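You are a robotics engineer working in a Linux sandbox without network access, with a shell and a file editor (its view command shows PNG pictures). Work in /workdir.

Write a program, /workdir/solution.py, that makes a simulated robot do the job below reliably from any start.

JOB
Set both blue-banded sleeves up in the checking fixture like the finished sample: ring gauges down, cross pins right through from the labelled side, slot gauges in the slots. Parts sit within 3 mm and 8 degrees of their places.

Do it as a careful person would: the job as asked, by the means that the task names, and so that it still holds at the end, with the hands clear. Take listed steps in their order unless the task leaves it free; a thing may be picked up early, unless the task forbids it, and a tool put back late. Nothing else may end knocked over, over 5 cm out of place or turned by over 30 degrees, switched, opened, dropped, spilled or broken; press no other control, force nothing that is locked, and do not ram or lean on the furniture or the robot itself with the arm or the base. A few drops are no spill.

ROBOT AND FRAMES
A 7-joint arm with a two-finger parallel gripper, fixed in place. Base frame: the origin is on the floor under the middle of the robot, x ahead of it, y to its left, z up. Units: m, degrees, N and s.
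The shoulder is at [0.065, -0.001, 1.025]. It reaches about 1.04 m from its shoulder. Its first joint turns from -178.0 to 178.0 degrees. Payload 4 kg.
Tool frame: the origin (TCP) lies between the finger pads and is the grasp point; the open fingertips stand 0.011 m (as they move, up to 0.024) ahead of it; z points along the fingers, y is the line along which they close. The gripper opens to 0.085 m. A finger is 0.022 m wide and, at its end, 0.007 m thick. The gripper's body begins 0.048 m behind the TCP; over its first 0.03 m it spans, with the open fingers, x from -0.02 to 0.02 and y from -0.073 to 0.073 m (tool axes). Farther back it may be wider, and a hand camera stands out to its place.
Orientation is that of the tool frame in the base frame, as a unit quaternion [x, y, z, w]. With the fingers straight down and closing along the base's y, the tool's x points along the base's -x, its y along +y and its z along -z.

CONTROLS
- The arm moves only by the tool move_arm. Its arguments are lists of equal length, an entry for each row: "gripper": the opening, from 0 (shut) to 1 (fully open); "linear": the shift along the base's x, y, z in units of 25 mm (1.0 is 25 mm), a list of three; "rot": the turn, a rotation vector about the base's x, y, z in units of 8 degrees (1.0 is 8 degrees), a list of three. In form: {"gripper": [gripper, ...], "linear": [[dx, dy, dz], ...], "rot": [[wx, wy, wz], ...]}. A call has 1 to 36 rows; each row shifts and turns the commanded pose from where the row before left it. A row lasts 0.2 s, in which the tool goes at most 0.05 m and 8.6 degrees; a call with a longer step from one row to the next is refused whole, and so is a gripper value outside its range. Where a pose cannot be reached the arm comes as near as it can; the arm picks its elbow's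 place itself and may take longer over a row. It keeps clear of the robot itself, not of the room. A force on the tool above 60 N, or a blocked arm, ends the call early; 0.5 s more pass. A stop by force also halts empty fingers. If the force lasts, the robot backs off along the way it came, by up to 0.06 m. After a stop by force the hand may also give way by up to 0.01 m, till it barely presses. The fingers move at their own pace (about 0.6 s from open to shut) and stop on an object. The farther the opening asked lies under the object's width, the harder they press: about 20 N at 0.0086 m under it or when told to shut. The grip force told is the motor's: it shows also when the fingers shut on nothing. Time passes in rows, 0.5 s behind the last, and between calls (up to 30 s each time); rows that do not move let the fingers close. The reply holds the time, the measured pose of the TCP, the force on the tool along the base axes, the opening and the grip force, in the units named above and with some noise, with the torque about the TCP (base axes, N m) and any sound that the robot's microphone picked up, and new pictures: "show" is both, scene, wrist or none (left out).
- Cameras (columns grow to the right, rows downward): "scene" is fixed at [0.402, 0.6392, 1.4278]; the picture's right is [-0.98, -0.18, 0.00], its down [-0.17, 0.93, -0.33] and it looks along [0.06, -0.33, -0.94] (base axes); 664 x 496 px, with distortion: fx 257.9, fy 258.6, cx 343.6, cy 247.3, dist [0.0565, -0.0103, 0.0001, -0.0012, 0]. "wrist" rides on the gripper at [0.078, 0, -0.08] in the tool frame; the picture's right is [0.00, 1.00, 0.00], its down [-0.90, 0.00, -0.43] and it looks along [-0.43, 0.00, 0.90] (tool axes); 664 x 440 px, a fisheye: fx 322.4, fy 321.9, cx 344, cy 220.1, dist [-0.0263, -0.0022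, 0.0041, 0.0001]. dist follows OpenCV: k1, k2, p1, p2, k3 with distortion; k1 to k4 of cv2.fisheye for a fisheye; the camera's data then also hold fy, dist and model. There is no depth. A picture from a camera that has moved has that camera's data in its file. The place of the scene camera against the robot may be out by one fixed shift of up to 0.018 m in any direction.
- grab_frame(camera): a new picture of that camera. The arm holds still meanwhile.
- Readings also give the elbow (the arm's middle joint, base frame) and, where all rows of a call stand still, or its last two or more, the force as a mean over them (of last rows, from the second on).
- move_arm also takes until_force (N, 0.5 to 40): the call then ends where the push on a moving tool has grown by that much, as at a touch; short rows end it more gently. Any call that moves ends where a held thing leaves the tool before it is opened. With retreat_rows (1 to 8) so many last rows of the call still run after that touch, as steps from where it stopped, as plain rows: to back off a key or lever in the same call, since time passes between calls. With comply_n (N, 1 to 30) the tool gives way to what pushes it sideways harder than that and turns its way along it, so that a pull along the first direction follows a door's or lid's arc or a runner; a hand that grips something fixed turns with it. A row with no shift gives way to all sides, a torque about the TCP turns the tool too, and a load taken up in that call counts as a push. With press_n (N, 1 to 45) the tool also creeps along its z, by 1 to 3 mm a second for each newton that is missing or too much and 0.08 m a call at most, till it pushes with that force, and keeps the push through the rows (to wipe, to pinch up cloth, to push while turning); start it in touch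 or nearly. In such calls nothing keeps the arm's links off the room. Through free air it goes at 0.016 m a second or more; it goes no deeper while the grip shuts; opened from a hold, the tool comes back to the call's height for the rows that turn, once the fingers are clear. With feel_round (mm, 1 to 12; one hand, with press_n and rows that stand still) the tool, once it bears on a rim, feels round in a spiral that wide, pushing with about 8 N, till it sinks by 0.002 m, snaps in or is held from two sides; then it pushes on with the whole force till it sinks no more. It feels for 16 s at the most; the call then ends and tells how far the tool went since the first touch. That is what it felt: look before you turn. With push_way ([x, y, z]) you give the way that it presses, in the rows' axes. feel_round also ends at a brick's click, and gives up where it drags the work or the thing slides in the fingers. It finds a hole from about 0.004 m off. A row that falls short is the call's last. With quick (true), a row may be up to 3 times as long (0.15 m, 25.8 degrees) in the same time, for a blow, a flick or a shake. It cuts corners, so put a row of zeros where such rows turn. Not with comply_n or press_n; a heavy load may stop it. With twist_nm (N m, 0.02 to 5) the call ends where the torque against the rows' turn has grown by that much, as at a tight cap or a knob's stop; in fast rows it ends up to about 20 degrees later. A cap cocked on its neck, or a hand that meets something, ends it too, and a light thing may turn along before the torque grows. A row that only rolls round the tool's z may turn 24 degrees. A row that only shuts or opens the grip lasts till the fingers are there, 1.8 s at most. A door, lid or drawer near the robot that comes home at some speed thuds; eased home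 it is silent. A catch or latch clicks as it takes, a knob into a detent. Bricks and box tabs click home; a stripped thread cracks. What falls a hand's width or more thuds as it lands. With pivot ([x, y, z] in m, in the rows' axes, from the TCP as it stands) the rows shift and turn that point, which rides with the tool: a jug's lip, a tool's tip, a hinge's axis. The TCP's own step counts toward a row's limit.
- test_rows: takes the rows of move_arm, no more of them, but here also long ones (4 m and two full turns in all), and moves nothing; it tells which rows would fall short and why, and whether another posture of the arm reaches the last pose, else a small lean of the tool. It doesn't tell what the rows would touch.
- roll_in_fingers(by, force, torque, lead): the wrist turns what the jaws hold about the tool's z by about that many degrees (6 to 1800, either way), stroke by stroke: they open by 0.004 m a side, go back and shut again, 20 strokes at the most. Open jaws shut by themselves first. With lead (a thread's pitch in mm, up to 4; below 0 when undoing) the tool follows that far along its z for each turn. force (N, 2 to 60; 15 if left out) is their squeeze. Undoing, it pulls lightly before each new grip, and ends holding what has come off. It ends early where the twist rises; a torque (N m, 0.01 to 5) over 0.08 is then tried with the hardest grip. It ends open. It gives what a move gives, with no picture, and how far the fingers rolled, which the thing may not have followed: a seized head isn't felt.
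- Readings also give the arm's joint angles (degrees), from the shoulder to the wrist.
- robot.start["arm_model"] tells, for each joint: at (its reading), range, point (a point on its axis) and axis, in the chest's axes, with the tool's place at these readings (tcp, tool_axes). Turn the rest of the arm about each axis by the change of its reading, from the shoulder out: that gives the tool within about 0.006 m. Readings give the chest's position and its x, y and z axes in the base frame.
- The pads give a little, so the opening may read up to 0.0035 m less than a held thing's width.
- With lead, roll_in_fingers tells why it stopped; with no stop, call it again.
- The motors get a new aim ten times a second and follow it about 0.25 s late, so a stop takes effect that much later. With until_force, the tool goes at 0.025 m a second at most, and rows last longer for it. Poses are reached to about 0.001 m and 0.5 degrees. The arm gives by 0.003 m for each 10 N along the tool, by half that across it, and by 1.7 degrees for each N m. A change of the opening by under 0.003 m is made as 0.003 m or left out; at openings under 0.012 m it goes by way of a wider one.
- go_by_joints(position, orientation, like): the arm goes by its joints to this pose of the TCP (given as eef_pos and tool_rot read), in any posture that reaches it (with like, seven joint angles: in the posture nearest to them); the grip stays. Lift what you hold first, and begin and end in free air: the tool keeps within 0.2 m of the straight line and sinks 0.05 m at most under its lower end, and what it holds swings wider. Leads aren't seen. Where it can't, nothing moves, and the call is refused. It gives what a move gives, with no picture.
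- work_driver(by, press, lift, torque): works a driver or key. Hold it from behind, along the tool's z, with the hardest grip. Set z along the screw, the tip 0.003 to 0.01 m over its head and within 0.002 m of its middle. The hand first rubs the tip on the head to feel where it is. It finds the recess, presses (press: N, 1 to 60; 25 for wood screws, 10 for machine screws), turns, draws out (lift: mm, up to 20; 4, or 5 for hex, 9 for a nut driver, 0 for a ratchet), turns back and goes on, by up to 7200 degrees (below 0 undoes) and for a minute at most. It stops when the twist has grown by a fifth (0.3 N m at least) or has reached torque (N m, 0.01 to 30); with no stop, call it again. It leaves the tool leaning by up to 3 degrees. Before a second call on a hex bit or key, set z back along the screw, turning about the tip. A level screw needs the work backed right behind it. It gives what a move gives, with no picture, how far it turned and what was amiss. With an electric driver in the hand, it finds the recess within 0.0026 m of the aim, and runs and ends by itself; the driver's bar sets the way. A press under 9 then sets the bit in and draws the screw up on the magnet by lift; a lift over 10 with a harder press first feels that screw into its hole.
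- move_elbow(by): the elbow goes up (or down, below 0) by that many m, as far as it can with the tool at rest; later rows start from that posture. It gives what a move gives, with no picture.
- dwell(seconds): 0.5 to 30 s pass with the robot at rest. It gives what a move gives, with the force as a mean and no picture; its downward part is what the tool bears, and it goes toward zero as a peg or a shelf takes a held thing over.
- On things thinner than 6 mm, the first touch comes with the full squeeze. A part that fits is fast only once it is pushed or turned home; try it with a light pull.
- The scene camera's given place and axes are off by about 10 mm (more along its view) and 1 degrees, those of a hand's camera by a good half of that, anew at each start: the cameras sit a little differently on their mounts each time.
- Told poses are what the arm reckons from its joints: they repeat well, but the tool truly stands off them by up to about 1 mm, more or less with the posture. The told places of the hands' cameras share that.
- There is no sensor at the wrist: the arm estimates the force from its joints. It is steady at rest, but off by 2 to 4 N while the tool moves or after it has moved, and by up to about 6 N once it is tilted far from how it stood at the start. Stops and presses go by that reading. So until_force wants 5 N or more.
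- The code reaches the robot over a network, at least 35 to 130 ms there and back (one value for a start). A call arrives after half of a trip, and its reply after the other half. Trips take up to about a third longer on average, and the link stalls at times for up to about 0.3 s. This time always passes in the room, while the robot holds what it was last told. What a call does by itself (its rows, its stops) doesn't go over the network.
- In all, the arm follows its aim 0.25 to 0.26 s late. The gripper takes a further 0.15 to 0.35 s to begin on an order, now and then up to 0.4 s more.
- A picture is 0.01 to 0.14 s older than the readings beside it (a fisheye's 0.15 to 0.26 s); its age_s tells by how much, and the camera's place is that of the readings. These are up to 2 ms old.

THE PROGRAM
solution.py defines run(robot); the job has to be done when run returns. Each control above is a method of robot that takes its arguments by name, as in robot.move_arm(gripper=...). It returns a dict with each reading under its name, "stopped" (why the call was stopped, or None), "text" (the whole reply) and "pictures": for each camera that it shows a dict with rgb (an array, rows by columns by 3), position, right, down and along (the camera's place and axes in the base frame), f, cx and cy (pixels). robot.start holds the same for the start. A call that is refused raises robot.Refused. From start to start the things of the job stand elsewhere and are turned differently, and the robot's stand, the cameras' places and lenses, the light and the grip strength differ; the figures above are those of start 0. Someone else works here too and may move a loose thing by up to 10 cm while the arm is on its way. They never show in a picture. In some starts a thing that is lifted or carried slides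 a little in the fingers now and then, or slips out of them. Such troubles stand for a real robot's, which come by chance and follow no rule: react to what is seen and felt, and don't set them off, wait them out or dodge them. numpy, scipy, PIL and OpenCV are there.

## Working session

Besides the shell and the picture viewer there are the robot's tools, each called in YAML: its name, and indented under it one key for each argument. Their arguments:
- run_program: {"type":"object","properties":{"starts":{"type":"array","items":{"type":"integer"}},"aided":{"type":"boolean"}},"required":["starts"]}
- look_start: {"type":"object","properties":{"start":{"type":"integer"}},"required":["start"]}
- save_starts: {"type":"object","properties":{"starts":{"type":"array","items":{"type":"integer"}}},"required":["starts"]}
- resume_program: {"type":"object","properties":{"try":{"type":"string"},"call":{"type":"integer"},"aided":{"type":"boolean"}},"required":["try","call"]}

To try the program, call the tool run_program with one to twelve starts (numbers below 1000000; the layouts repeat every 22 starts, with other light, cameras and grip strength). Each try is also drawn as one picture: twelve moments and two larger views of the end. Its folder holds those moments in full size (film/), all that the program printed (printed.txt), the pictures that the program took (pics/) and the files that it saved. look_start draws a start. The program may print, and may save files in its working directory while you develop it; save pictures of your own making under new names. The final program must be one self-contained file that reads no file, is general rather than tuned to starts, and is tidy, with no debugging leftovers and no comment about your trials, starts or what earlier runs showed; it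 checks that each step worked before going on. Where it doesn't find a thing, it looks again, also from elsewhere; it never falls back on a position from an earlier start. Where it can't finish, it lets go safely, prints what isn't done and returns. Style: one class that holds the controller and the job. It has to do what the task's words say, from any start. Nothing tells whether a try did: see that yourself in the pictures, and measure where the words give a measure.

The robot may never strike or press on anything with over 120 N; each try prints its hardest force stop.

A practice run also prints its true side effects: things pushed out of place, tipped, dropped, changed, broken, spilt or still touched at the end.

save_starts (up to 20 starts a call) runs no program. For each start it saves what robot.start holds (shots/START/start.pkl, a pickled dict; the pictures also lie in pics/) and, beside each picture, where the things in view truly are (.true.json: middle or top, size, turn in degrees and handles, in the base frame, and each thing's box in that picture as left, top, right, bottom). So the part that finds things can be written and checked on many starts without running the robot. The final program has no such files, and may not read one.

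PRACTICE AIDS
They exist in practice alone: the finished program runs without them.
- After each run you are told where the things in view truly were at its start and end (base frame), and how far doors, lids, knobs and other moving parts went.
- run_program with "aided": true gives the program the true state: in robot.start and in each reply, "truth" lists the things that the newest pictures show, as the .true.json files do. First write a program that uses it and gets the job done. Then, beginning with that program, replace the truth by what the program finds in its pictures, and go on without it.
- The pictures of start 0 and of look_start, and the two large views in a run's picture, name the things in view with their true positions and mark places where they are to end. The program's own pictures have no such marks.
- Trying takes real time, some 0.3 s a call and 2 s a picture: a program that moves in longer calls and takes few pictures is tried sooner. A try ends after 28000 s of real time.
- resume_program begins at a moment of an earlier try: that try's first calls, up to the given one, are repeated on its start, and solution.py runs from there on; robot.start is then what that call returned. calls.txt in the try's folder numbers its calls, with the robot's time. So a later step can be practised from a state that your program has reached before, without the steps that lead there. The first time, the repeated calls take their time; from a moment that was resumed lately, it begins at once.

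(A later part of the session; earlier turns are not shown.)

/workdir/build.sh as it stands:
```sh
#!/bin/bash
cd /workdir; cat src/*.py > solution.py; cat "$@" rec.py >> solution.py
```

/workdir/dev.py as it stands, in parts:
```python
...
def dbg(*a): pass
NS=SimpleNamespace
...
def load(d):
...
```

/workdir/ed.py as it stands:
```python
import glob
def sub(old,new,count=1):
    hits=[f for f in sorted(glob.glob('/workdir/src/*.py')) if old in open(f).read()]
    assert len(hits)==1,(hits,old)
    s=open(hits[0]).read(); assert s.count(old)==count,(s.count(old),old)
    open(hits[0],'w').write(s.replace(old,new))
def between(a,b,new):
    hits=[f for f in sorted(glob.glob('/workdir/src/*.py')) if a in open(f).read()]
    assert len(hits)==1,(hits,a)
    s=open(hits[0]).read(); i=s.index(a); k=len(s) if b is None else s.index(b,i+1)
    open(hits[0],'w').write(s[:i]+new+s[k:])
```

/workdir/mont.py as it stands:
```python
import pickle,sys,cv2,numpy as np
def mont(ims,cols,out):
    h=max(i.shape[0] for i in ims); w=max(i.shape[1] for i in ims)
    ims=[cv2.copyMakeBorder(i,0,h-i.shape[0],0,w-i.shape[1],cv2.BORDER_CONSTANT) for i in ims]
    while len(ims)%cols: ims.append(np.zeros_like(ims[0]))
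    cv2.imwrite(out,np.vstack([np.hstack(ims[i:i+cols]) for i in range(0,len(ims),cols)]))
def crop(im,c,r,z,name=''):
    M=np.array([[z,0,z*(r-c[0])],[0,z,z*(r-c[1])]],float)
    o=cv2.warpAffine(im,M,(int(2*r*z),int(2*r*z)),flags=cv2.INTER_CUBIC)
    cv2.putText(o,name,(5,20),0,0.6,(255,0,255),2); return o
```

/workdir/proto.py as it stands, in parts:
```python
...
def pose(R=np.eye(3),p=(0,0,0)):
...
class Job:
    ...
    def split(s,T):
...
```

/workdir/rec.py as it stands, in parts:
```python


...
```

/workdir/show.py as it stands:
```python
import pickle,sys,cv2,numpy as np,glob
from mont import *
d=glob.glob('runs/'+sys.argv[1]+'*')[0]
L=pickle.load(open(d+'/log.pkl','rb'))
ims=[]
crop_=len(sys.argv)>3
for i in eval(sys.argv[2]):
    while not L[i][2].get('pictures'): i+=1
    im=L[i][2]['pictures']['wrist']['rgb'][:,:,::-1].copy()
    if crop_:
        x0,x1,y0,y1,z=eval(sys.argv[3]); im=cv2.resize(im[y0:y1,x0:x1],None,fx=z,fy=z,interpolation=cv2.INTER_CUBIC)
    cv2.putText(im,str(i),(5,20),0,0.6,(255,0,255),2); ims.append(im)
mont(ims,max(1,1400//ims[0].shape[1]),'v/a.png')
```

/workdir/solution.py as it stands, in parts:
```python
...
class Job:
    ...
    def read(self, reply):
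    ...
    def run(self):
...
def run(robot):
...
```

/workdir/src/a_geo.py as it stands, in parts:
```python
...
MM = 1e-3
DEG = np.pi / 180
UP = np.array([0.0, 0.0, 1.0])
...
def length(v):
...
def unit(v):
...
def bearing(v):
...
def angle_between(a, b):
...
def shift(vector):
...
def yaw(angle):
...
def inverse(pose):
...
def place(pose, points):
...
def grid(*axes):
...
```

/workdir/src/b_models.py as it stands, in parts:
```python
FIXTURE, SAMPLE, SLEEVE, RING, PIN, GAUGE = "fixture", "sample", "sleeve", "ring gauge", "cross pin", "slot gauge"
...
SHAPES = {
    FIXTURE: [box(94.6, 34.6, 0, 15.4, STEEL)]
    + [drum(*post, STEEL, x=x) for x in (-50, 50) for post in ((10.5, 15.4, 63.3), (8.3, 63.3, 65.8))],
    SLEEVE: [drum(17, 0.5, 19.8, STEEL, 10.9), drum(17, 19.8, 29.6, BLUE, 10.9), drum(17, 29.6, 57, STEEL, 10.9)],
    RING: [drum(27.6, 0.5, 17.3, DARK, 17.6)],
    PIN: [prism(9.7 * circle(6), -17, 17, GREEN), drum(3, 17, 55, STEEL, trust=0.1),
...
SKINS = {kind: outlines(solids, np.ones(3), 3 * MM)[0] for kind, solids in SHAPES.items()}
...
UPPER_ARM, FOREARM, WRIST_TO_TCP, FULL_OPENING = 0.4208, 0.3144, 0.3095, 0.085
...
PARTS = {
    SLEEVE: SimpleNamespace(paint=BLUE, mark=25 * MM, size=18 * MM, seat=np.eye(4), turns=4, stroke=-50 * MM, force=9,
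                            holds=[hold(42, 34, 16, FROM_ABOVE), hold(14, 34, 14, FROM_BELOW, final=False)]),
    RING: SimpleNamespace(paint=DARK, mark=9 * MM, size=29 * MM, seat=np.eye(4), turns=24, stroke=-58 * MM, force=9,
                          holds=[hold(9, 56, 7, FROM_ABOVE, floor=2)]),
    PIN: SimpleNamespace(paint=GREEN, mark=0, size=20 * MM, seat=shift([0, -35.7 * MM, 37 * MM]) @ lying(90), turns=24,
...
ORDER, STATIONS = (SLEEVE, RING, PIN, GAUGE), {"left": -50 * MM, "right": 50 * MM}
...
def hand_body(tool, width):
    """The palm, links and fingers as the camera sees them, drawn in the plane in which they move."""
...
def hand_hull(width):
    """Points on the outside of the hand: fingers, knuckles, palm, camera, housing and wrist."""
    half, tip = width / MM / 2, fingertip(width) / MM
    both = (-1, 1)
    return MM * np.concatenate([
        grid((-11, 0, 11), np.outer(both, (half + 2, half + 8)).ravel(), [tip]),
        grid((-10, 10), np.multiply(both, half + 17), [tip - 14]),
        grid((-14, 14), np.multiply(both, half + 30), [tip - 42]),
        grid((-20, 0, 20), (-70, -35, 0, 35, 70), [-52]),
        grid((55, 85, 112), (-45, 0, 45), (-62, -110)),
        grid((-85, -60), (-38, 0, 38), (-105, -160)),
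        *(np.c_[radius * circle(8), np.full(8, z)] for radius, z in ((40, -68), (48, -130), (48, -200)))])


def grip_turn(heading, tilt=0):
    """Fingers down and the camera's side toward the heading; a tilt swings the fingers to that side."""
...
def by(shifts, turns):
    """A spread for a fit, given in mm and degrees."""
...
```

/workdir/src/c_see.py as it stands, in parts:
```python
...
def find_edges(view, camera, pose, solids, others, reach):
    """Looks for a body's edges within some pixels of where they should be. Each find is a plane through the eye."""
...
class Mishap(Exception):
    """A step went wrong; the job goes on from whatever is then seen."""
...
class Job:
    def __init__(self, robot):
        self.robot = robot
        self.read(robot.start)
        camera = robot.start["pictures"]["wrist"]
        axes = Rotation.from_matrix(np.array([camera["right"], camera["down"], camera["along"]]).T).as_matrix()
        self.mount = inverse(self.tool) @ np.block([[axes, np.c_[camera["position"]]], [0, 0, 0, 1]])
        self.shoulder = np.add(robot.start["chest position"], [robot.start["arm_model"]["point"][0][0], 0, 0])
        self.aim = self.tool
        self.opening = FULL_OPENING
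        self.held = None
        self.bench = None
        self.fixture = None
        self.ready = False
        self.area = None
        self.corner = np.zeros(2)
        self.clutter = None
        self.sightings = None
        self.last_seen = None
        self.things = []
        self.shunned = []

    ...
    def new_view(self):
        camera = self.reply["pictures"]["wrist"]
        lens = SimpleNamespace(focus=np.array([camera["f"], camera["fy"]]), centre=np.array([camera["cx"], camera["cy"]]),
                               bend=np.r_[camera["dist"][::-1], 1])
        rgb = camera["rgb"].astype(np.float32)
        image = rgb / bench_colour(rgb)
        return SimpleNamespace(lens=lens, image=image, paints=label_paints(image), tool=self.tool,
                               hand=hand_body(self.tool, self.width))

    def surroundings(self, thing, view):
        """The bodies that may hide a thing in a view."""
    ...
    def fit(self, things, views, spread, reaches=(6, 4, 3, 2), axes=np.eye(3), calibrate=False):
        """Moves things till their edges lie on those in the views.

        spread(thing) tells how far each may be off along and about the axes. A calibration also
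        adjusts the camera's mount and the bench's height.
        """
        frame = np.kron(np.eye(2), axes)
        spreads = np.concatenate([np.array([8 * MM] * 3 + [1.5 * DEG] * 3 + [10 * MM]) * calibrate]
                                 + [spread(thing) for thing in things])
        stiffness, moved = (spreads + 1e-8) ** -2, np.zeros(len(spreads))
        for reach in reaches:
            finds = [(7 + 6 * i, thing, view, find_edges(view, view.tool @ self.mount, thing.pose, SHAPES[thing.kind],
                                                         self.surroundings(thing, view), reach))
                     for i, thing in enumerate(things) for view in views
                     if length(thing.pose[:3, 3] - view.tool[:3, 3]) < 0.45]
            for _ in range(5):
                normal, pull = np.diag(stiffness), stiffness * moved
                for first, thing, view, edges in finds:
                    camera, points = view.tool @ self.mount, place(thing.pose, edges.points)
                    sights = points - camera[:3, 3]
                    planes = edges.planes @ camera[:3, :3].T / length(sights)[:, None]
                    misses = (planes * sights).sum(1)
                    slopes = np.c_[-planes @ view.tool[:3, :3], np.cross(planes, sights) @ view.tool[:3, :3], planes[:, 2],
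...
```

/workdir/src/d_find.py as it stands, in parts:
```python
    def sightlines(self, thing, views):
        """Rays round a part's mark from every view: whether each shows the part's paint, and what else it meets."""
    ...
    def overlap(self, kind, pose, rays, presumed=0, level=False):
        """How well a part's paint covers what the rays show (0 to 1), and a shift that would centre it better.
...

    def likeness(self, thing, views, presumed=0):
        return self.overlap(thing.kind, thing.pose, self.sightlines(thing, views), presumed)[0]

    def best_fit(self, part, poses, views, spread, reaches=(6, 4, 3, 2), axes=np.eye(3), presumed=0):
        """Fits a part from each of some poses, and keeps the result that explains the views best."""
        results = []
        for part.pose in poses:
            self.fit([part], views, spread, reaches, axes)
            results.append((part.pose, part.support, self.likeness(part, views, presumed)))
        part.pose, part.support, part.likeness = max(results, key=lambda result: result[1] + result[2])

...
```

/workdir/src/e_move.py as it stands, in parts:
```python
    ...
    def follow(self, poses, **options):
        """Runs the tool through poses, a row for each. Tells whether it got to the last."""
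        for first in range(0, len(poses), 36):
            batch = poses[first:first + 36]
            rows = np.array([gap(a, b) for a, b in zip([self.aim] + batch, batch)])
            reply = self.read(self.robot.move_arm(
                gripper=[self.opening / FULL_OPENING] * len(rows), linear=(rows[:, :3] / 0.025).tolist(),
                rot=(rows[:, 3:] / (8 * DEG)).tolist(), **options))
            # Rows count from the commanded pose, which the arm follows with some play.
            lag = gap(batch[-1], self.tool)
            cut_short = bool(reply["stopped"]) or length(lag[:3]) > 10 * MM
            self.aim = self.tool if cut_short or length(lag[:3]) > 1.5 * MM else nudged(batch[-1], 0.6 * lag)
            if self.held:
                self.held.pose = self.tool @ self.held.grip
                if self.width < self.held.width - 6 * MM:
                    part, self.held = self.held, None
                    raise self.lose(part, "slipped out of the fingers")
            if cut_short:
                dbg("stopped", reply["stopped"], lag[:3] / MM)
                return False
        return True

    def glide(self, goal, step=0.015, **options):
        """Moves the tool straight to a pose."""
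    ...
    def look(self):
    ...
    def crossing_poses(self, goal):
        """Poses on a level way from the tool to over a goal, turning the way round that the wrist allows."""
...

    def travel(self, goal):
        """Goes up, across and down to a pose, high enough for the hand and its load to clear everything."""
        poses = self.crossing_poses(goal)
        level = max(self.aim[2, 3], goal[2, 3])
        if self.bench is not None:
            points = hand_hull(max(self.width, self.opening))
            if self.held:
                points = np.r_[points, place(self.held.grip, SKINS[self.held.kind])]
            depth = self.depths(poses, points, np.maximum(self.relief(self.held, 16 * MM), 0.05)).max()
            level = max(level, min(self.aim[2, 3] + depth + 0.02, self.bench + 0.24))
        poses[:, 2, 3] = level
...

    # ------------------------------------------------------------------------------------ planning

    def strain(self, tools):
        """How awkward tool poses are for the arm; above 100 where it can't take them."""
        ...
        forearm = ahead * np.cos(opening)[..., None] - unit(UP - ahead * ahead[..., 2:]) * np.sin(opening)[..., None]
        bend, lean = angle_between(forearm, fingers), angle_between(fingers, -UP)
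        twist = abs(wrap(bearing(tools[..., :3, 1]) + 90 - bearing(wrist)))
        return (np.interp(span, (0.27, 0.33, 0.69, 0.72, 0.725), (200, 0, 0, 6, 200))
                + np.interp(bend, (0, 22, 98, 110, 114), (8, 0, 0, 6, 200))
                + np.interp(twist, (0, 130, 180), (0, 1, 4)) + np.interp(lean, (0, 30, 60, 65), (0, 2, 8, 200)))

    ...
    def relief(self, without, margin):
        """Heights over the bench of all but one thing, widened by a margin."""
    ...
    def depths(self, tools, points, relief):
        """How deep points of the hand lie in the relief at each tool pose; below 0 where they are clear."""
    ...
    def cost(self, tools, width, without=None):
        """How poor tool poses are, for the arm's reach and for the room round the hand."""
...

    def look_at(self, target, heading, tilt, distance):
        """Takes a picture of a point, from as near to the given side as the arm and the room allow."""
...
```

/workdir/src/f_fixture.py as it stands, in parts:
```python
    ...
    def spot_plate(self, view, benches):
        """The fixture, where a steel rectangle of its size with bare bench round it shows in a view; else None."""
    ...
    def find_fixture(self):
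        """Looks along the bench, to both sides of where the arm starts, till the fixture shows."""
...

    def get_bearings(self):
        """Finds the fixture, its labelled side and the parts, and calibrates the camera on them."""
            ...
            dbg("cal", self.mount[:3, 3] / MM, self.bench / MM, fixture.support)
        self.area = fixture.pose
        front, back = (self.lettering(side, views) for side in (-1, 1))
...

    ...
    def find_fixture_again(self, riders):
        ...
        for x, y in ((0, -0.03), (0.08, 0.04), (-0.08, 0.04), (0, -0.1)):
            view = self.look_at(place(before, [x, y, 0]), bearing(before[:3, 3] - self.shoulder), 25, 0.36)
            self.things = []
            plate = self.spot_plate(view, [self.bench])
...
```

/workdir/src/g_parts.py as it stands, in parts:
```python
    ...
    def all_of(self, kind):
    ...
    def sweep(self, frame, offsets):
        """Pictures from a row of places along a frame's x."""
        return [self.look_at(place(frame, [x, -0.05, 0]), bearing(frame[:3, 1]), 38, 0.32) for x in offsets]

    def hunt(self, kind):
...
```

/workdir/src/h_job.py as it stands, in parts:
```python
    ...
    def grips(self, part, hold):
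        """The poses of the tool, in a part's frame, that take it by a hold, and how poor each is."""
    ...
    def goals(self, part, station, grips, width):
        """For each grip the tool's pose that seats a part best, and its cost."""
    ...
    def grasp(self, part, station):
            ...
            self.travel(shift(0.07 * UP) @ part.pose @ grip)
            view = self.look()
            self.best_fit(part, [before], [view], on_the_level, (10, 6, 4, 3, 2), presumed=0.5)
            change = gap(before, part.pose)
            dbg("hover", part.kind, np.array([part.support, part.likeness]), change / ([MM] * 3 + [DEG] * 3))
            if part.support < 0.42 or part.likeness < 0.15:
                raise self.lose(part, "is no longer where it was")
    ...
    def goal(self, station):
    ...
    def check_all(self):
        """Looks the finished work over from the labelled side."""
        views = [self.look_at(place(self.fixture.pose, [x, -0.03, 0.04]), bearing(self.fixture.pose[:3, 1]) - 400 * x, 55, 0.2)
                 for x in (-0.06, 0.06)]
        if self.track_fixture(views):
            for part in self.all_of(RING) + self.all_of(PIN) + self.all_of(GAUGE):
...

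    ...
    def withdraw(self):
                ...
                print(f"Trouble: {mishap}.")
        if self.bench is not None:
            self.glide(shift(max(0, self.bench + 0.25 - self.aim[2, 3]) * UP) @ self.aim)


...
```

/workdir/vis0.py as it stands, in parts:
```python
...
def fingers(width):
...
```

View /workdir/v/a.png

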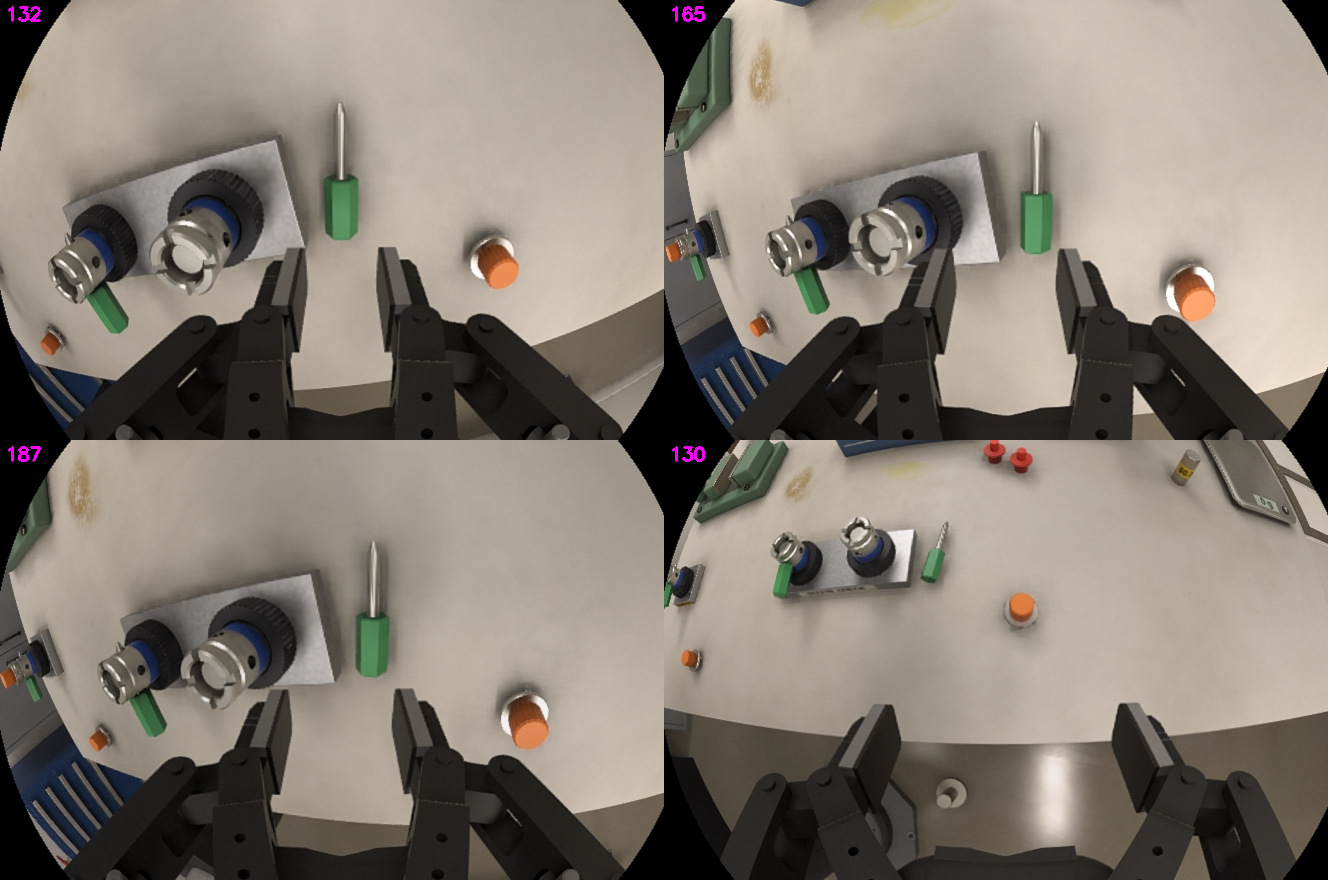

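```bash
cd /workdir; cut -c1-170 runs/012_start13/dbg.txt | grep -v -E "twist|track|^\[22 |find.*False" | sed -e 's/stopped in row.*got//' | sed -n '/sleeve slipped/,$p' | grep -v -E "ring gauge|cross pin" | head -120
```

```text
[30 84s] TROUBLE a sleeve slipped out of the fingers
[36 95s] find sleeve [547.61 347.02 752.37] [ 0.99 -0.11 -0.02] [0.82 0.81] True True
[36 95s] plan sleeve 74.2 open 0.056 0.014 lean 29.0 heading -6.0
[38 105s] hover sleeve [0.76 0.8 ] [-0.08 -0.29  0.   -0.   -0.   -0.18]
[41 110s] TROUBLE a sleeve could not be reached with the fingers
[47 123s] find sleeve [547.15 346.46 754.09] [ 0.99 -0.1  -0.03] [0.8  0.79] True True
[47 123s] plan sleeve 73.5 open 0.056 0.014 lean 28.0 heading 174.0
[49 136s] hover sleeve [0.73 0.81] [-1.58  0.75  0.   -0.   -0.   -0.57]
[53 144s] shut 0.0339 44.7 [-0.17  0.39  0.18]
[53 144s] TROUBLE a sleeve has to be turned over
[56 159s] stopped  [ 
[66 180s] find sleeve [534.27 388.36 751.95] [-0.27  0.96  0.01] [0.79 0.81] True True
[66 180s] plan sleeve 21.9 open 0.056 0.042 lean 37.0 heading -79.0
[68 192s] hover sleeve [0.84 0.81] [-0.57 -0.66  0.   -0.   -0.   -0.19]
[72 200s] shut 0.0339 44.8 [ 0.39  0.5  -0.05]
[73 201s] grip sleeve [0.79 0.84] [ 0.23  0.29 -0.75  0.01  0.28 -0.02] 0.0339
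[76 213s] grip sleeve [0.76 0.88] [-0.21  0.2   0.04 -0.01 -0.96  0.02] 0.0339
[79 222s] pushed [-0.82 -0.49 -0.3 ] [-1.7, 0.3, 4.4]
[80 223s] grip sleeve [0.66 0.84] [-0.13  0.14 -0.15 -0.02 -0.85  0.03] 0.0339
[80 223s] short -0.2320338668273525
[84 230s] inspect sleeve [0.7  0.94] [('left', array([   1.14,   -0.45,   -0.4 ,   -0.34,   -0.22, -179.77]))]
[84 230s] plan sleeve 5.1 open 0.056 0.042 lean 30.0 heading 1.0
[86 238s] hover sleeve [0.53 0.46] [-0.25 -0.52  0.    0.    0.    0.  ]
[90 246s] shut 0.0 32.8 [-0.48 -0.18 -0.1 ]
[91 248s] TROUBLE a sleeve was not gripped properly
[97 259s] find sleeve [953.61 115.45 735.27] [-0. -0.  1.] [0.78 0.6 ] True True
[97 259s] plan sleeve 11.9 open 0.056 0.042 lean 45.0 heading 23.0
[99 269s] hover sleeve [0.61 0.5 ] [-0.37 -0.74 -0.    0.   -0.    0.  ]
[103 276s] shut 0.0339 44.5 [ 0.12 -0.09  0.34]
[104 277s] grip sleeve [0.69 0.5 ] [-2.81  0.18  3.57  0.04 -0.19  0.04] 0.0339
[105 279s] TROUBLE a sleeve slipped out of the fingers
[129 322s] find sleeve [947.58 116.36 735.27] [ 0. -0.  1.] [0.76 0.53] True True
[129 322s] plan sleeve 11.7 open 0.056 0.042 lean 40.0 heading 10.0
[131 343s] hover sleeve [0.48 0.5 ] [ 1.44 -0.31  0.    0.   -0.    0.  ]
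[135 350s] shut 0.0339 44.9 [-0.07  0.34  0.39]
[136 351s] grip sleeve [0.49 0.5 ] [-1.69  0.19  1.27  0.02  0.89  0.01] 0.0339
[138 358s] grip sleeve [0.43 0.5 ] [-9.17  0.26 11.2  -0.03  0.77 -0.03] 0.0339
[140 361s] grip sleeve [0.44 0.5 ] [ 2.65 -0.1  -3.54 -0.02  0.57 -0.01] 0.0339
[142 364s] grip sleeve [0.45 0.5 ] [-9.28  0.18 11.36 -0.    0.78 -0.  ] 0.0339
[144 367s] grip sleeve [0.44 0.5 ] [ 2.7  -0.21 -3.57 -0.    0.59 -0.01] 0.0339
[144 367s] TROUBLE a sleeve could not be lined up
[146 375s] stopped  [
[156 393s] find sleeve [523.34 409.31 735.27] [-0.  0.  1.] [0.7  0.26] True True
[156 393s] plan sleeve 0.7 open 0.056 0.042 lean 0.0 heading 75.0
[158 399s] hover sleeve [0.68 0.55] [ 0.52  0.45 -0.   -0.    0.    0.  ]
[162 406s] shut 0.0339 44.3 [-0.16 -0.46  0.41]
[163 407s] grip sleeve [0.69 0.75] [ 0.04  0.14 -0.6   0.04 -0.29  0.  ] 0.0339
[165 413s] grip sleeve [0.74 0.73] [-0.07  0.15  3.72  0.08 -0.26  0.  ] 0.0339
[167 420s] pushed [0.29 0.67 0.38] [0.0, 1.0, 3.1]
[168 420s] grip sleeve [0.67 0.71] [-0.19  0.1   3.96  0.05 -0.19  0.  ] 0.0339
[168 420s] short 0.1433639633662276
[172 427s] inspect sleeve [0.7  0.82] [('right', array([-0.5 ,  0.28,  0.45, -0.41,  0.28, 90.94]))]
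[178 439s] shut 0.0561 44.4 [ 0.21 -0.24  0.04]
[182 450s] pushed [ 0.34  0.19 -0.17] [-1.5, 0.9, 1.7]
[183 452s] short -0.8760014521222992
[193 470s] shut 0.0555 45.2 [-0.58 -0.17 -0.13]
[200 484s] pushed [ 0.91  0.38 -0.16] [-0.7, 2.2, 2.3]
[201 486s] short -0.40875556561981163
[211 504s] shut 0.0195 44.7 [-0.22 -0.11 -0.05]
[217 517s] pushed [ 0.02 -0.07 -0.47] [0.8, 0.9, -0.4]
[218 518s] short -0.056580885267054626
[228 538s] shut 0.0195 45.0 [ 0.1  -0.14  0.49]
[234 555s] pushed [-0.35 -0.07 -1.01] [0.9, 1.7, -0.8]
[235 556s] short 1.3102762080470232
[239 562s] plan slot gauge 0.9 open 0.046 0.021 lean 0.0 heading 45.0
[241 567s] hover slot gauge [0.8  0.87] [-0.04 -0.38 -0.   -0.    0.   -0.  ]
[245 574s] shut 0.0237 44.8 [ 0.47  0.18 -0.34]
[246 576s] TROUBLE a slot gauge slipped out of the fingers
[252 587s] find slot gauge [418.62 353.03 735.27] [-0. -0.  1.] [0.75 0.88] True True
[252 587s] plan slot gauge 1.0 open 0.046 0.021 lean 0.0 heading 58.0
[254 593s] hover slot gauge [0.78 0.9 ] [-0.25 -0.62 -0.   -0.    0.    0.  ]
[258 601s] shut 0.024 44.6 [ 0.03 -0.3   0.56]
[259 603s] TROUBLE a slot gauge slipped out of the fingers
[265 614s] find slot gauge [427.81 357.15 738.07] [0.05 0.35 0.94] [0.66 0.85] True True
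[265 614s] plan slot gauge 3.1 open 0.046 0.021 lean 11.0 heading 81.0
[267 621s] hover slot gauge [0.54 0.89] [ 0.5   2.45  0.   -0.    0.   -0.7 ]
[271 628s] shut 0.0243 44.8 [0.31 0.6  1.  ]
[273 633s] grip slot gauge [0.37 0.79] [-0.38  0.25  1.45  0.    0.22  0.  ] 0.024
[276 638s] stopped  [ 
[276 638s] pushed [0.74 0.38 6.54] [0.4, 4.8, -0.8]
[277 639s] grip slot gauge [0.41 0.79] [-0.01  0.11  0.81  0.01 -0.14  0.  ] 0.024
[277 639s] short inf
[280 644s] grip slot gauge [0.37 0.78] [-1.02 -0.01  2.4   0.01  1.04  0.  ] 0.024
[283 649s] stopped  [-
[283 649s] pushed [-0.15 -0.09  5.77] [1.4, 1.3, -0.3]
[284 650s] grip slot gauge [0.35 0.79] [-0.    0.1   0.68  0.01 -0.11  0.  ] 0.024
[284 650s] short inf
[287 654s] grip slot gauge [0.37 0.8 ] [-0.88  0.1   0.83 -0.   -1.86  0.01] 0.024
[292 661s] stopped  [ 
[292 661s] pushed [-0.16  1.16  7.05] [-0.7, 1.8, 1.0]
[293 662s] grip slot gauge [0.46 0.8 ] [-0.51  0.06  1.51  0.01  0.26  0.  ] 0.024
[293 662s] short inf
[296 666s] grip slot gauge [0.39 0.79] [-0.57  0.14  2.23  0.01  1.46  0.  ] 0.024
[301 673s] stopped  [ 
[301 673s] pushed [ 0.52 -0.09  6.  ] [0.8, 2.3, -0.2]
[302 674s] grip slot gauge [0.33 0.79] [-0.35  0.13  1.25  0.01  0.25  0.  ] 0.024
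[302 674s] short inf
[305 678s] grip slot gauge [0.38 0.79] [-0.76  0.1   2.21  0.01  1.3   0.01] 0.024
[310 686s] stopped  [0
[310 686s] pushed [-0.26  0.71  5.4 ] [1.0, 1.5, -0.3]
[311 687s] grip slot gauge [0.42 0.8 ] [-0.06  0.03  0.7   0.01 -0.09  0.  ] 0.024
[311 687s] short inf
[314 691s] grip slot gauge [0.37 0.79] [-0.65  0.19  2.22  0.01  1.33 -0.01] 0.024
[316 695s] stopped  [-
[316 695s] pushed [-0.21 -0.58  6.1 ] [0.9, 3.3, 1.7]
[317 696s] grip slot gauge [0.37 0.79] [-0.31  0.05  1.14  0.01  0.26  0.  ] 0.024
[317 696s] short inf
[318 698s] TROUBLE a slot gauge would not go in
[320 705s] stopped  [
[330 721s] find slot gauge [449.29 213.52 735.27] [-0. -0.  1.] [0.72 0.87] True True
[330 721s] plan slot gauge 1.0 open 0.046 0.021 lean 0.0 heading 49.0
[332 727s] hover slot gauge [0.77 0.88] [-0.18 -0.52 -0.   -0.    0.    0.  ]
[336 734s] shut 0.024 44.3 [-0.01  0.    0.36]
[338 739s] grip slot gauge [0.66 0.79] [ 0.07  0.17  0.03  0.01 -0.04 -0.  ] 0.024
[343 746s] stopped  [ 
[343 746s] pushed [0.11 0.1  3.87] [0.5, 3.2, -1.1]
[344 747s] grip slot gauge [0.68 0.79] [ 0.12  0.11  0.1   0.01 -0.13 -0.  ] 0.024
[344 747s] short 3.701648026888993
[349 752s] grip slot gauge [0.59 0.78] [-0.03  0.05  0.31  0.    0.19 -0.  ] 0.024
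[349 752s] short -0.11340402250137327
```

```bash
cd /workdir; grep -E "^\[265 " runs/012_start13/dbg.txt | cut -c1-150; python show.py 012_start13 "[131,136,138,140,263,267,273,277]" "(170,520,140,440,1)"
```

```text
[265 614s] find slot gauge [427.81 357.15 738.07] [0.05 0.35 0.94] [0.66 0.85] True True
[265 614s] find slot gauge [429.13 365.17 735.27] [0. 0. 1.] [0.5  0.76] True False
[265 614s] plan slot gauge 3.1 open 0.046 0.021 lean 11.0 heading 81.0
```

View /workdir/v/a.png

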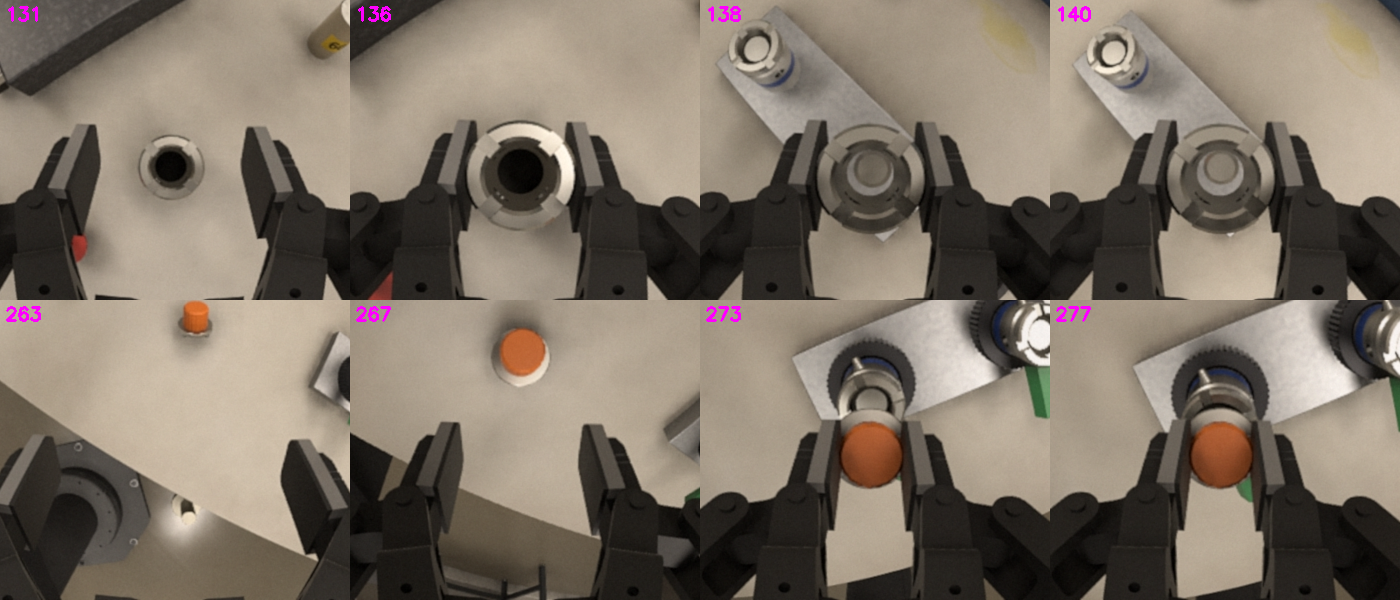

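```bash
cd /workdir; mkdir -p states; cat > mkstate.py <<'E'
"""mkstate.py RUN CALL...: replays a run with the code that it ran, and saves the Job's state after those calls."""
import sys,pickle,copy,glob,numpy as np
from types import SimpleNamespace as NS
d=sys.argv[1]; calls=sorted(map(int,sys.argv[2:]))
src=open(f'/workdir/runs/{d}/solution.py').read().split('# ---- development trailer')[0]
G={}; exec(src,G); G['dbg']=lambda *a:None
L=pickle.load(open(f'/workdir/runs/{d}/log.pkl','rb'))
class R:
    start=L[0][2]; Refused=KeyError; i=0
    def call(s,**kw):
        if s.i in calls:
            pickle.dump({k:v for k,v in j.__dict__.items() if k!='robot'},open(f'/workdir/states/{d}_{s.i}.pkl','wb')); print('saved',s.i)
        if s.i>=calls[-1]: raise StopIteration
        s.i+=1
        assert 'gripper' not in kw or len(kw['gripper'])==len(L[s.i][1]['gripper']),s.i
        return L[s.i][2]
    move_arm=go_by_joints=call
j=G['Job'](R())
try: j.run()
except StopIteration: pass
E
cat >> dev.py <<'E'
def state(d,call):
    L=load(d); j=Job(NS(start=L[0][2])); j.__dict__.update(pickle.load(open(f'/workdir/states/{d}_{call}.pkl','rb'))); return j,L
E
(time python mkstate.py 012_start13 36 47 135 137 272 279) 2>&1 | tail -9 & (python mkstate.py 012_start11 130) ; wait
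```

```text
Trouble: a ring gauge slipped out of the fingers.
Trouble: a cross pin slipped out of the fingers.
saved 130
Trouble: a sleeve could not be lined up.
Trouble: a slot gauge slipped out of the fingers.
Trouble: a slot gauge slipped out of the fingers.
saved 272
saved 279

real	1m37.728s
user	1m35.298s
sys	0m2.041s
```

```bash
cd /workdir; ls states; cat > t26.py <<'E'
from dev import *
j,L=state('012_start13',36)
for t in j.things: print(t.kind,t.pose[:3,3]/MM,t.pose[:3,2])
part=[t for t in j.all_of(SLEEVE) if t.pose[2,2]<.5][0]
hold=PARTS[SLEEVE].holds[0]
g,poor=j.grips(part,hold); T=part.pose@g
c=j.cost(T,0.056,part); s=j.strain(T); on=j.goals(part,'left',g,0.034)[1]
for i in np.argsort(c+poor+on)[:14]: print(round(poor[i],1),'cost',round(c[i],1),'strain',round(s[i],1),'onward',round(on[i],1),'lean',angle_between(T[i,:3,2],-UP).round(),'x',T[i,:3,0], 'low',(place(T[i],hand_hull(.056))[:,2].min()-j.bench)/MM)
r=j.relief(part,0); cv2.imwrite('v/a.png',cv2.resize(cv2.applyColorMap(np.uint8(r[75:275,75:275][::-1,::-1]*1500),cv2.COLORMAP_JET),None,fx=3,fy=3,interpolation=0))
E
python t26.py
```

```text
012_start11_130.pkl
012_start13_135.pkl
012_start13_137.pkl
012_start13_272.pkl
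012_start13_279.pkl
012_start13_36.pkl
012_start13_47.pkl
fixture [622.21 226.95 735.27] [-0. -0.  1.]
sample [374.36 502.47 735.02] [ 0. -0.  1.]
sleeve [905.69  57.45 735.27] [ 0. -0.  1.]
ring gauge [738.8   99.83 735.27] [ 0. -0.  1.]
ring gauge [681.12 370.49 735.27] [0. 0. 1.]
cross pin [448.98 217.88 743.87] [ 0.46  0.89 -0.  ]
cross pin [610.86  49.27 743.87] [ 0.19 -0.98 -0.  ]
slot gauge [418.18 349.01 735.27] [ 0. -0.  1.]
slot gauge [807.52  -6.71 735.27] [-0. -0.  1.]
sleeve [547.61 347.02 752.37] [ 0.99 -0.11 -0.02]
0.6 cost 149.6 strain 139.4 onward 200.2 lean 21.0 x [ 0.93 -0.1  -0.36] low 3.920155012038351
0.8 cost 416.3 strain 402.4 onward 8.2 lean 31.0 x [ 0.85 -0.09 -0.52] low 3.647795114424812
0.8 cost 417.3 strain 403.4 onward 7.2 lean 36.0 x [ 0.8  -0.09 -0.59] low 3.4761938637931644
7.0 cost 218.3 strain 1.9 onward 200.4 lean 26.0 x [ 0.94 -0.01 -0.35] low 0.9595357220781864
0.8 cost 419.2 strain 405.4 onward 7.6 lean 36.0 x [-0.8   0.09  0.59] low 3.4761938637931644
7.2 cost 221.7 strain 6.1 onward 200.4 lean 30.0 x [ 0.91  0.01 -0.42] low 0.8395913260321741
0.9 cost 421.8 strain 406.4 onward 6.6 lean 41.0 x [-0.75  0.08  0.66] low 3.282660779501234
0.9 cost 425.6 strain 407.5 onward 5.6 lean 46.0 x [-0.69  0.07  0.72] low 3.0686687651790834
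7.3 cost 422.6 strain 207.5 onward 8.4 lean 34.0 x [ 0.87  0.04 -0.5 ] low 0.6961171598310889
0.8 cost 434.7 strain 409.5 onward 3.5 lean 56.0 x [-0.56  0.06  0.83] low 2.585965690324765
0.9 cost 439.8 strain 408.5 onward 4.7 lean 51.0 x [-0.63  0.07  0.78] low 2.8358464292674856
213.4 cost 248.8 strain 8.2 onward 8.6 lean 42.0 x [ 0.88  0.16 -0.45] low -2.264635943748705
213.4 cost 251.4 strain 10.8 onward 8.8 lean 42.0 x [-0.88 -0.16  0.45] low -2.264635943748705
219.0 cost 253.8 strain 7.4 onward 8.4 lean 53.0 x [ 0.89  0.26 -0.37] low -5.032693765181562
```

View /workdir/v/a.png

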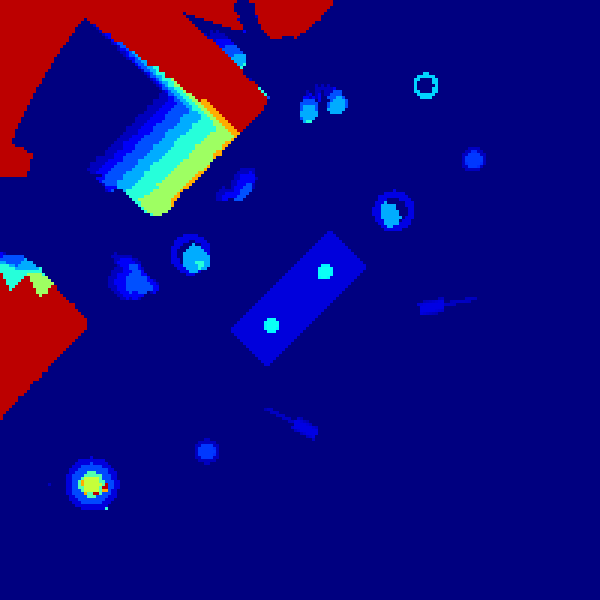

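```bash
cd /workdir; cut -c1-150 runs/012_start7/dbg.txt | grep -E "twist|inspect (slot|cross|sleeve)" | sed -e 's/array//' | awk '/twist/{printf "%s ", substr($4,1,4); next} {print}' ; python - <<'E'
from dev import *
import glob,re
L=load('012_start13'); print(L[41][2]['text'][-420:])
for d in sorted(glob.glob('runs/01[012]*')):
    t=open(d+'/dbg.txt').read(); s=re.findall(r'\[(\d+) \d+s\] TROUBLE a (.*) slipped',t)
    if not s: continue
    L=load(d[5:])
    for c,k in s:
        c=int(c); o=L[c][2]; print(d[5:],k,c,'from',np.round(L[c-1][2]['eef_pos'],2),'at',np.round(o['eef_pos'],2),'rows',len(L[c][1]['gripper']),(o['stopped'] or '')[:18])
E
```

```text
[77 197s] inspect sleeve [0.7  0.86] [('left', ([ 0.01,  0.03,  0.13,  0.05,  0.26, -0.01]))]
[96 234s] inspect sleeve [0.66 0.66] [('right', ([ 0.39,  0.04,  0.49, -0.02, -0.2 , 89.98]))]
[147 338s] inspect cross pin [0.67 0.87] [('left', ([ 0.09, -0.7 ,  0.14, -0.3 ,  0.32, -0.1 ]))]
[165 379s] inspect cross pin [0.72 0.88] [('right', ([ 0.15, -0.66,  0.71, -0.37, -0.33, -0.22]))]
0.0 0.0 0.0 0.0 0.0 0.09 0.09 0.09 0.09 0.0 0.0 0.09 0.19 0.19 2.80 [197 423s] inspect slot gauge [0.84 0.94] [('left', ([-0.06,  0.19, -0.14, -0.26,  0.28, -1.42]))]
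0.0 0.09 0.09 1.09 1.70 3.40 [223 462s] inspect slot gauge [0.76 0.9 ] [('right', ([-0.26,  0.15, -0.15,  0.16,  0.07, -7.49]))]
[227 477s] inspect cross pin [0.73 0.92] [('right', ([-1.24, -0.17,  0.24, -0.07,  0.39, -0.22]))]
[227 477s] inspect cross pin [0.74 0.9 ] [('left', ([ 0.02, -0.55, -0.73, -0.35,  0.33, -0.1 ]))]
[227 477s] inspect slot gauge [0.85 0.88] [('left', ([-0.11,  0.35, -0.13, -0.12,  0.17, -1.42]))]
[227 477s] inspect slot gauge [0.82 0.94] [('right', ([-0.29,  0.3 , -0.27,  0.24,  0.11, -7.49]))]
 0.3461, 0.7628]
tool_rot: [0.966, -0.052, 0.252, 0.015]
force: [-2.3, 0.7, 5.0]
ft_torque: [-0.22, -0.01, -0.11]
gripper_width: 0.0564
grip_force: 1.7
joint angles: [67.4, 54.9, 35.2, 96.0, -13.9, 17.5, -43.3]
elbow: [0.1991, 0.317, 1.264]
joints allow a turn about the tool's z of: [180.0, -290.0]
chest position: [-0.0002, -0.0001, 1.0249]
chest axes: [[1.0, 0.0, 0.0001], [0.0, 1.0, 0.0001], [-0.0001, -0.0001, 1.0]]
010_start1 cross pin 139 from [0.55 0.16 0.76] at [0.55 0.21 0.87] rows 24 stopped in row 18:
012_start11 ring gauge 79 from [0.69 0.37 0.76] at [0.66 0.17 0.87] rows 18 stopped in row 15:
012_start11 cross pin 124 from [0.65 0.03 0.76] at [0.65 0.03 0.85] rows 31 stopped in row 6: 
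012_start12 cross pin 94 from [0.46 0.3  0.76] at [0.47 0.3  0.85] rows 9 stopped in row 8: 
012_start12 slot gauge 144 from [0.4  0.48 0.77] at [0.46 0.44 0.87] rows 16 stopped in row 10:
012_start13 sleeve 30 from [0.48 0.45 0.78] at [0.56 0.31 0.87] rows 14 stopped in row 12:
012_start13 sleeve 105 from [0.95 0.11 0.78] at [0.95 0.11 0.87] rows 24 stopped in row 6: 
012_start13 slot gauge 246 from [0.42 0.35 0.77] at [0.43 0.34 0.87] rows 13 stopped in row 6: 
012_start13 slot gauge 259 from [0.42 0.35 0.77] at [0.43 0.35 0.87] rows 13 stopped in row 6: 
012_start14 ring gauge 193 from [0.71 0.09 0.76] at [0.71 0.09 0.84] rows 11 stopped in row 5: 
012_start8 sleeve 30 from [0.35 0.51 0.78] at [0.42 0.49 0.87] rows 14 stopped in row 9: 
012_start8 slot gauge 182 from [0.8  0.15 0.77] at [0.76 0.2  0.87] rows 17 stopped in row 8: 
```

```bash
cd /workdir; cp -r src src_v12; python - <<'E'
from ed import *
# ---- posture
sub('''        bend, lean = angle_between(forearm, fingers), angle_between(fingers, -UP)
''','''        bend, lean = angle_between(forearm, fingers), angle_between(fingers, -UP)
        # The wrist may flip over where some swing of the elbow lines the forearm up with the fingers.
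        least_bend = angle_between(fingers, ahead) - opening / DEG
''')
sub('''                + np.interp(bend, (0, 22, 98, 110, 114), (8, 0, 0, 6, 200))
''','''                + np.interp(least_bend, (8, 26), (20, 0)) + np.interp(bend, (98, 110, 114), (0, 6, 200))
''')
sub('''            cut_short = bool(reply["stopped"]) or length(lag[:3]) > 10 * MM
''','''            cut_short = bool(reply["stopped"]) or length(lag[:3]) > 10 * MM or length(lag[3:]) > 5 * DEG
''')
between('    def travel(self, goal):','    # ------------------------------------------------------------------------------------ planning','''    def path_to(self, goal):
        """Poses that lead up, across and down to a goal, high enough for the hand and its load to clear everything."""
        poses = self.crossing_poses(goal)
        level = max(self.aim[2, 3], goal[2, 3])
        if self.bench is not None:
            points = hand_hull(max(self.width, self.opening))
            if self.held:
                points = np.r_[points, place(self.held.grip, SKINS[self.held.kind])]
            depth = self.depths(poses, points, np.maximum(self.relief(self.held, 16 * MM), 0.05)).max()
            level = max(level, min(self.aim[2, 3] + depth + 0.02, self.bench + 0.24))
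        poses[:, 2, 3] = level
        rise, sink = (int(np.ceil((level - end[2, 3]) / 0.02 - 0.05)) for end in (self.aim, goal))
        return ([shift(UP * (level - self.aim[2, 3]) * (row + 1) / rise) @ self.aim for row in range(rise)]
                + list(poses[1:])
                + [shift(UP * (level - goal[2, 3]) * row / sink) @ goal for row in reversed(range(sink))])

    def rise(self):
        self.glide(shift(max(0, self.shoulder[2] - self.aim[2, 3]) * UP) @ self.aim, 0.02)

    def twisted(self):
        """Whether the wrist has flipped over, or the elbow has wandered far to a side."""
        ahead = unit(self.tool[:3, 3] - WRIST_TO_TCP * self.tool[:3, 2] - self.shoulder)
        swing_of_elbow = angle_between(np.cross(ahead, self.reply["elbow"] - self.shoulder), np.cross(ahead, UP))
        return self.reply["joint angles"][5] < 5 or swing_of_elbow > 45

    def unwind(self):
        """Takes the arm by its joints to its easiest posture, high over the bench."""
        self.rise()
        outward = float(bearing(self.tool[:3, 3] - self.shoulder))
        home = shift(self.shoulder) @ yaw(outward) @ shift([0.48, 0, 0.03]) @ grip_turn(0)
        dbg("unwind", self.reply["joint angles"])
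        try:
            self.read(self.robot.go_by_joints(
                position=home[:3, 3].tolist(), orientation=Rotation.from_matrix(home[:3, :3]).as_quat().tolist(),
                like=[outward, 24, 0, 73, 0, 83, 0]))
            self.aim = self.tool
        except self.robot.Refused:
            self.follow(self.path_to(home))

    def travel(self, goal):
        """Goes to a pose by way of free air; where a joint comes to its end, once more from an easy posture."""
        if self.follow(self.path_to(goal)):
            return
        if not self.reply["stopped"]:
            self.unwind()
            if self.follow(self.path_to(goal)):
                return
        self.shunned.append(goal)
        raise Mishap("the arm was stopped on its way")

''')
between('    def look_at(self, target',None,'''    def look_at(self, frame, eye, heading=0):
        """Takes a picture of a frame's origin, from as near to a place in that frame as the arm and the room allow."""
        if self.twisted():
            self.unwind()
        turns = grid(np.arange(-90, 91, 15), np.arange(-15, 56, 10))
        shifts = grid((-0.2, -0.1, -0.05, 0, 0.04, 0.08, 0.14), (0, 0.03, 0.07))
        eyes = place(frame, eye) + shifts @ [unit((frame[:3, 3] - self.shoulder) * [1, 1, 0]), UP]
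        tools = np.array([shift(spot) for spot in eyes])[:, None] @ np.array(
            [grip_turn(bearing(frame[:3, 1]) + heading + more, tilt) @ shift(-self.mount[:3, 3]) for more, tilt in turns])
        sights = np.einsum("ni,nmij->nmj", unit(frame[:3, 3] - eyes), (tools @ self.mount)[..., :3, :2])
        off_centre = length(np.arcsin(sights) / DEG * [0.67, 1] + [0, 8])
        costs = (self.cost(shift(-0.03 * UP) @ tools, FULL_OPENING) + 100 * abs(shifts).sum(1)[:, None]
                 + 0.1 * abs(turns[:, 0]) + np.interp(off_centre, (0, 15, 30, 60), (0, 2, 10, 100)))
        self.opening = FULL_OPENING
        dbg("look", costs.min().round(1), shifts[costs.min(1).argmin()], turns[costs.min(0).argmin()])
        self.travel(tools.reshape(-1, 4, 4)[costs.argmin()])
        return self.look()
''')
sub('''        grid((-10, 10), np.multiply(both, half + 17), [tip - 14]),
''','''        grid((-9, 0, 9), np.multiply(both, half + 16), [tip - 7]),
''')
# ---- calibration
sub('''        self.mount = inverse(self.tool) @ np.block([[axes, np.c_[camera["position"]]], [0, 0, 0, 1]])
''','''        self.told_mount = inverse(self.tool) @ np.block([[axes, np.c_[camera["position"]]], [0, 0, 0, 1]])
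        self.mount = self.told_mount
''')
sub('''                               hand=hand_body(self.tool, self.width))''','''                               hand=hand_body(self.tool, self.width), hints={})''')
sub('''        adjusts the camera's mount and the bench's height.
''','''        adjusts the camera's mount and the bench's height. A view may hint where to look first for a kind of thing.
''')
sub('''            finds = [(7 + 6 * i, thing, view, find_edges(view, view.tool @ self.mount, thing.pose, SHAPES[thing.kind],
                                                         self.surroundings(thing, view), reach))
''','''            finds = [(7 + 6 * i, thing, view,
                      find_edges(view, view.tool @ self.mount, view.hints.pop(thing.kind, thing.pose),
                                 SHAPES[thing.kind], self.surroundings(thing, view), reach))
''')
sub('''            results.append((part.pose, part.support, self.likeness(part, views, presumed)))
''','''            likeness = self.overlap(part.kind, part.pose, self.sightlines(part, views), presumed)[0] if part.kind in PARTS else 0
            results.append((part.pose, part.support, likeness))
''')
between('    def likeness(self, thing','    def best_fit','')
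sub('''                view = self.look()
                plate = self.spot_plate(view, self.shoulder[2] - np.arange(0.16, 0.42, 0.015))
                if plate:
                    return plate, view
''','''                plate = self.spot_plate(self.look(), self.shoulder[2] - np.arange(0.16, 0.42, 0.015))
                if plate:
                    return plate
''')
between('    def get_bearings(self):','        self.area = fixture.pose','''    def calibrate(self):
        """Measures the fixture, the bench's height and the camera's mount together, from views all round."""
        fixture, views = self.fixture, []
        for x, y, heading in ((0.03, 0, -80), (0, -0.13, 0), (-0.03, -0.13, 80), (0, 0.13, 0), (-0.1, -0.09, -40)):
            view, before = self.look_at(fixture.pose, (x, y, 0.245), heading), fixture.pose
            guesses = [before @ shift(offset) for offset in 16 * MM * grid((-1, 0, 1), (-1, 0, 1), [0])]
            self.best_fit(fixture, guesses, [view], by(10, (1, 1, 4)), (12, 8, 5, 3, 2))
            view.hints[FIXTURE], fixture.pose = fixture.pose, before
            views.append(view)
            self.fit([fixture], views, on_the_level, (10, 7, 5, 3, 2), calibrate=True)
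            dbg("cal", self.mount[:3, 3] / MM, self.bench / MM, fixture.support)
        if fixture.support < 0.6:
            self.shunned += [view.tool for view in views]
            raise Mishap("the views of the fixture do not agree")
        return views

    def get_bearings(self):
        """Finds the fixture, its labelled side and the parts, and calibrates the camera on them."""
        self.things, self.bench, self.clutter, self.mount = [], None, None, self.told_mount
        fixture = self.find_fixture()
        if fixture.pose[:3, 1] @ (fixture.pose[:3, 3] - self.shoulder) < 0:
            fixture.pose = fixture.pose @ yaw(180)
        self.fixture, self.things, self.bench = fixture, [fixture], fixture.pose[2, 3]
        views = self.calibrate()
''')
sub('''            view = self.look_at(place(before, [x, y, 0]), bearing(before[:3, 3] - self.shoulder), 25, 0.36)
''','''            view = self.look_at(self.area @ shift(place(inverse(self.area) @ before, [x, y, 0])), (0, -0.02, 0.36))
''')
sub('''        return [self.look_at(place(frame, [x, -0.05, 0]), bearing(frame[:3, 1]), 38, 0.32) for x in offsets]
''','''        return [self.look_at(frame @ shift([x, 0.01, 0]), (0, -0.05, 0.33)) for x in offsets]
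''')
sub('''        views = [self.look_at(place(self.fixture.pose, [x, -0.03, 0.04]), bearing(self.fixture.pose[:3, 1]) - 400 * x, 55, 0.2)
                 for x in (-0.06, 0.06)]
''','''        views = [self.look_at(self.fixture.pose @ shift([0.04 * side, 0, 0.04]), (0.06 * side, -0.09, 0.19), 40 * side)
                 for side in (-1, 1)]
''')
sub('''        if self.bench is not None:
            self.glide(shift(max(0, self.bench + 0.25 - self.aim[2, 3]) * UP) @ self.aim)
''','''        self.rise()
''')
E
cat > x_survey.py <<'E'

def run(robot):
    j=Job(robot)
    j.get_bearings()
    dbg("FOUND",[len(j.all_of(k)) for k in (SAMPLE,*ORDER)])
    print([len(j.all_of(k)) for k in (SAMPLE,*ORDER)], round(j.fixture.support,2))
E
./build.sh x_survey.py; python -c "import solution"
```

```text
(no output)
```

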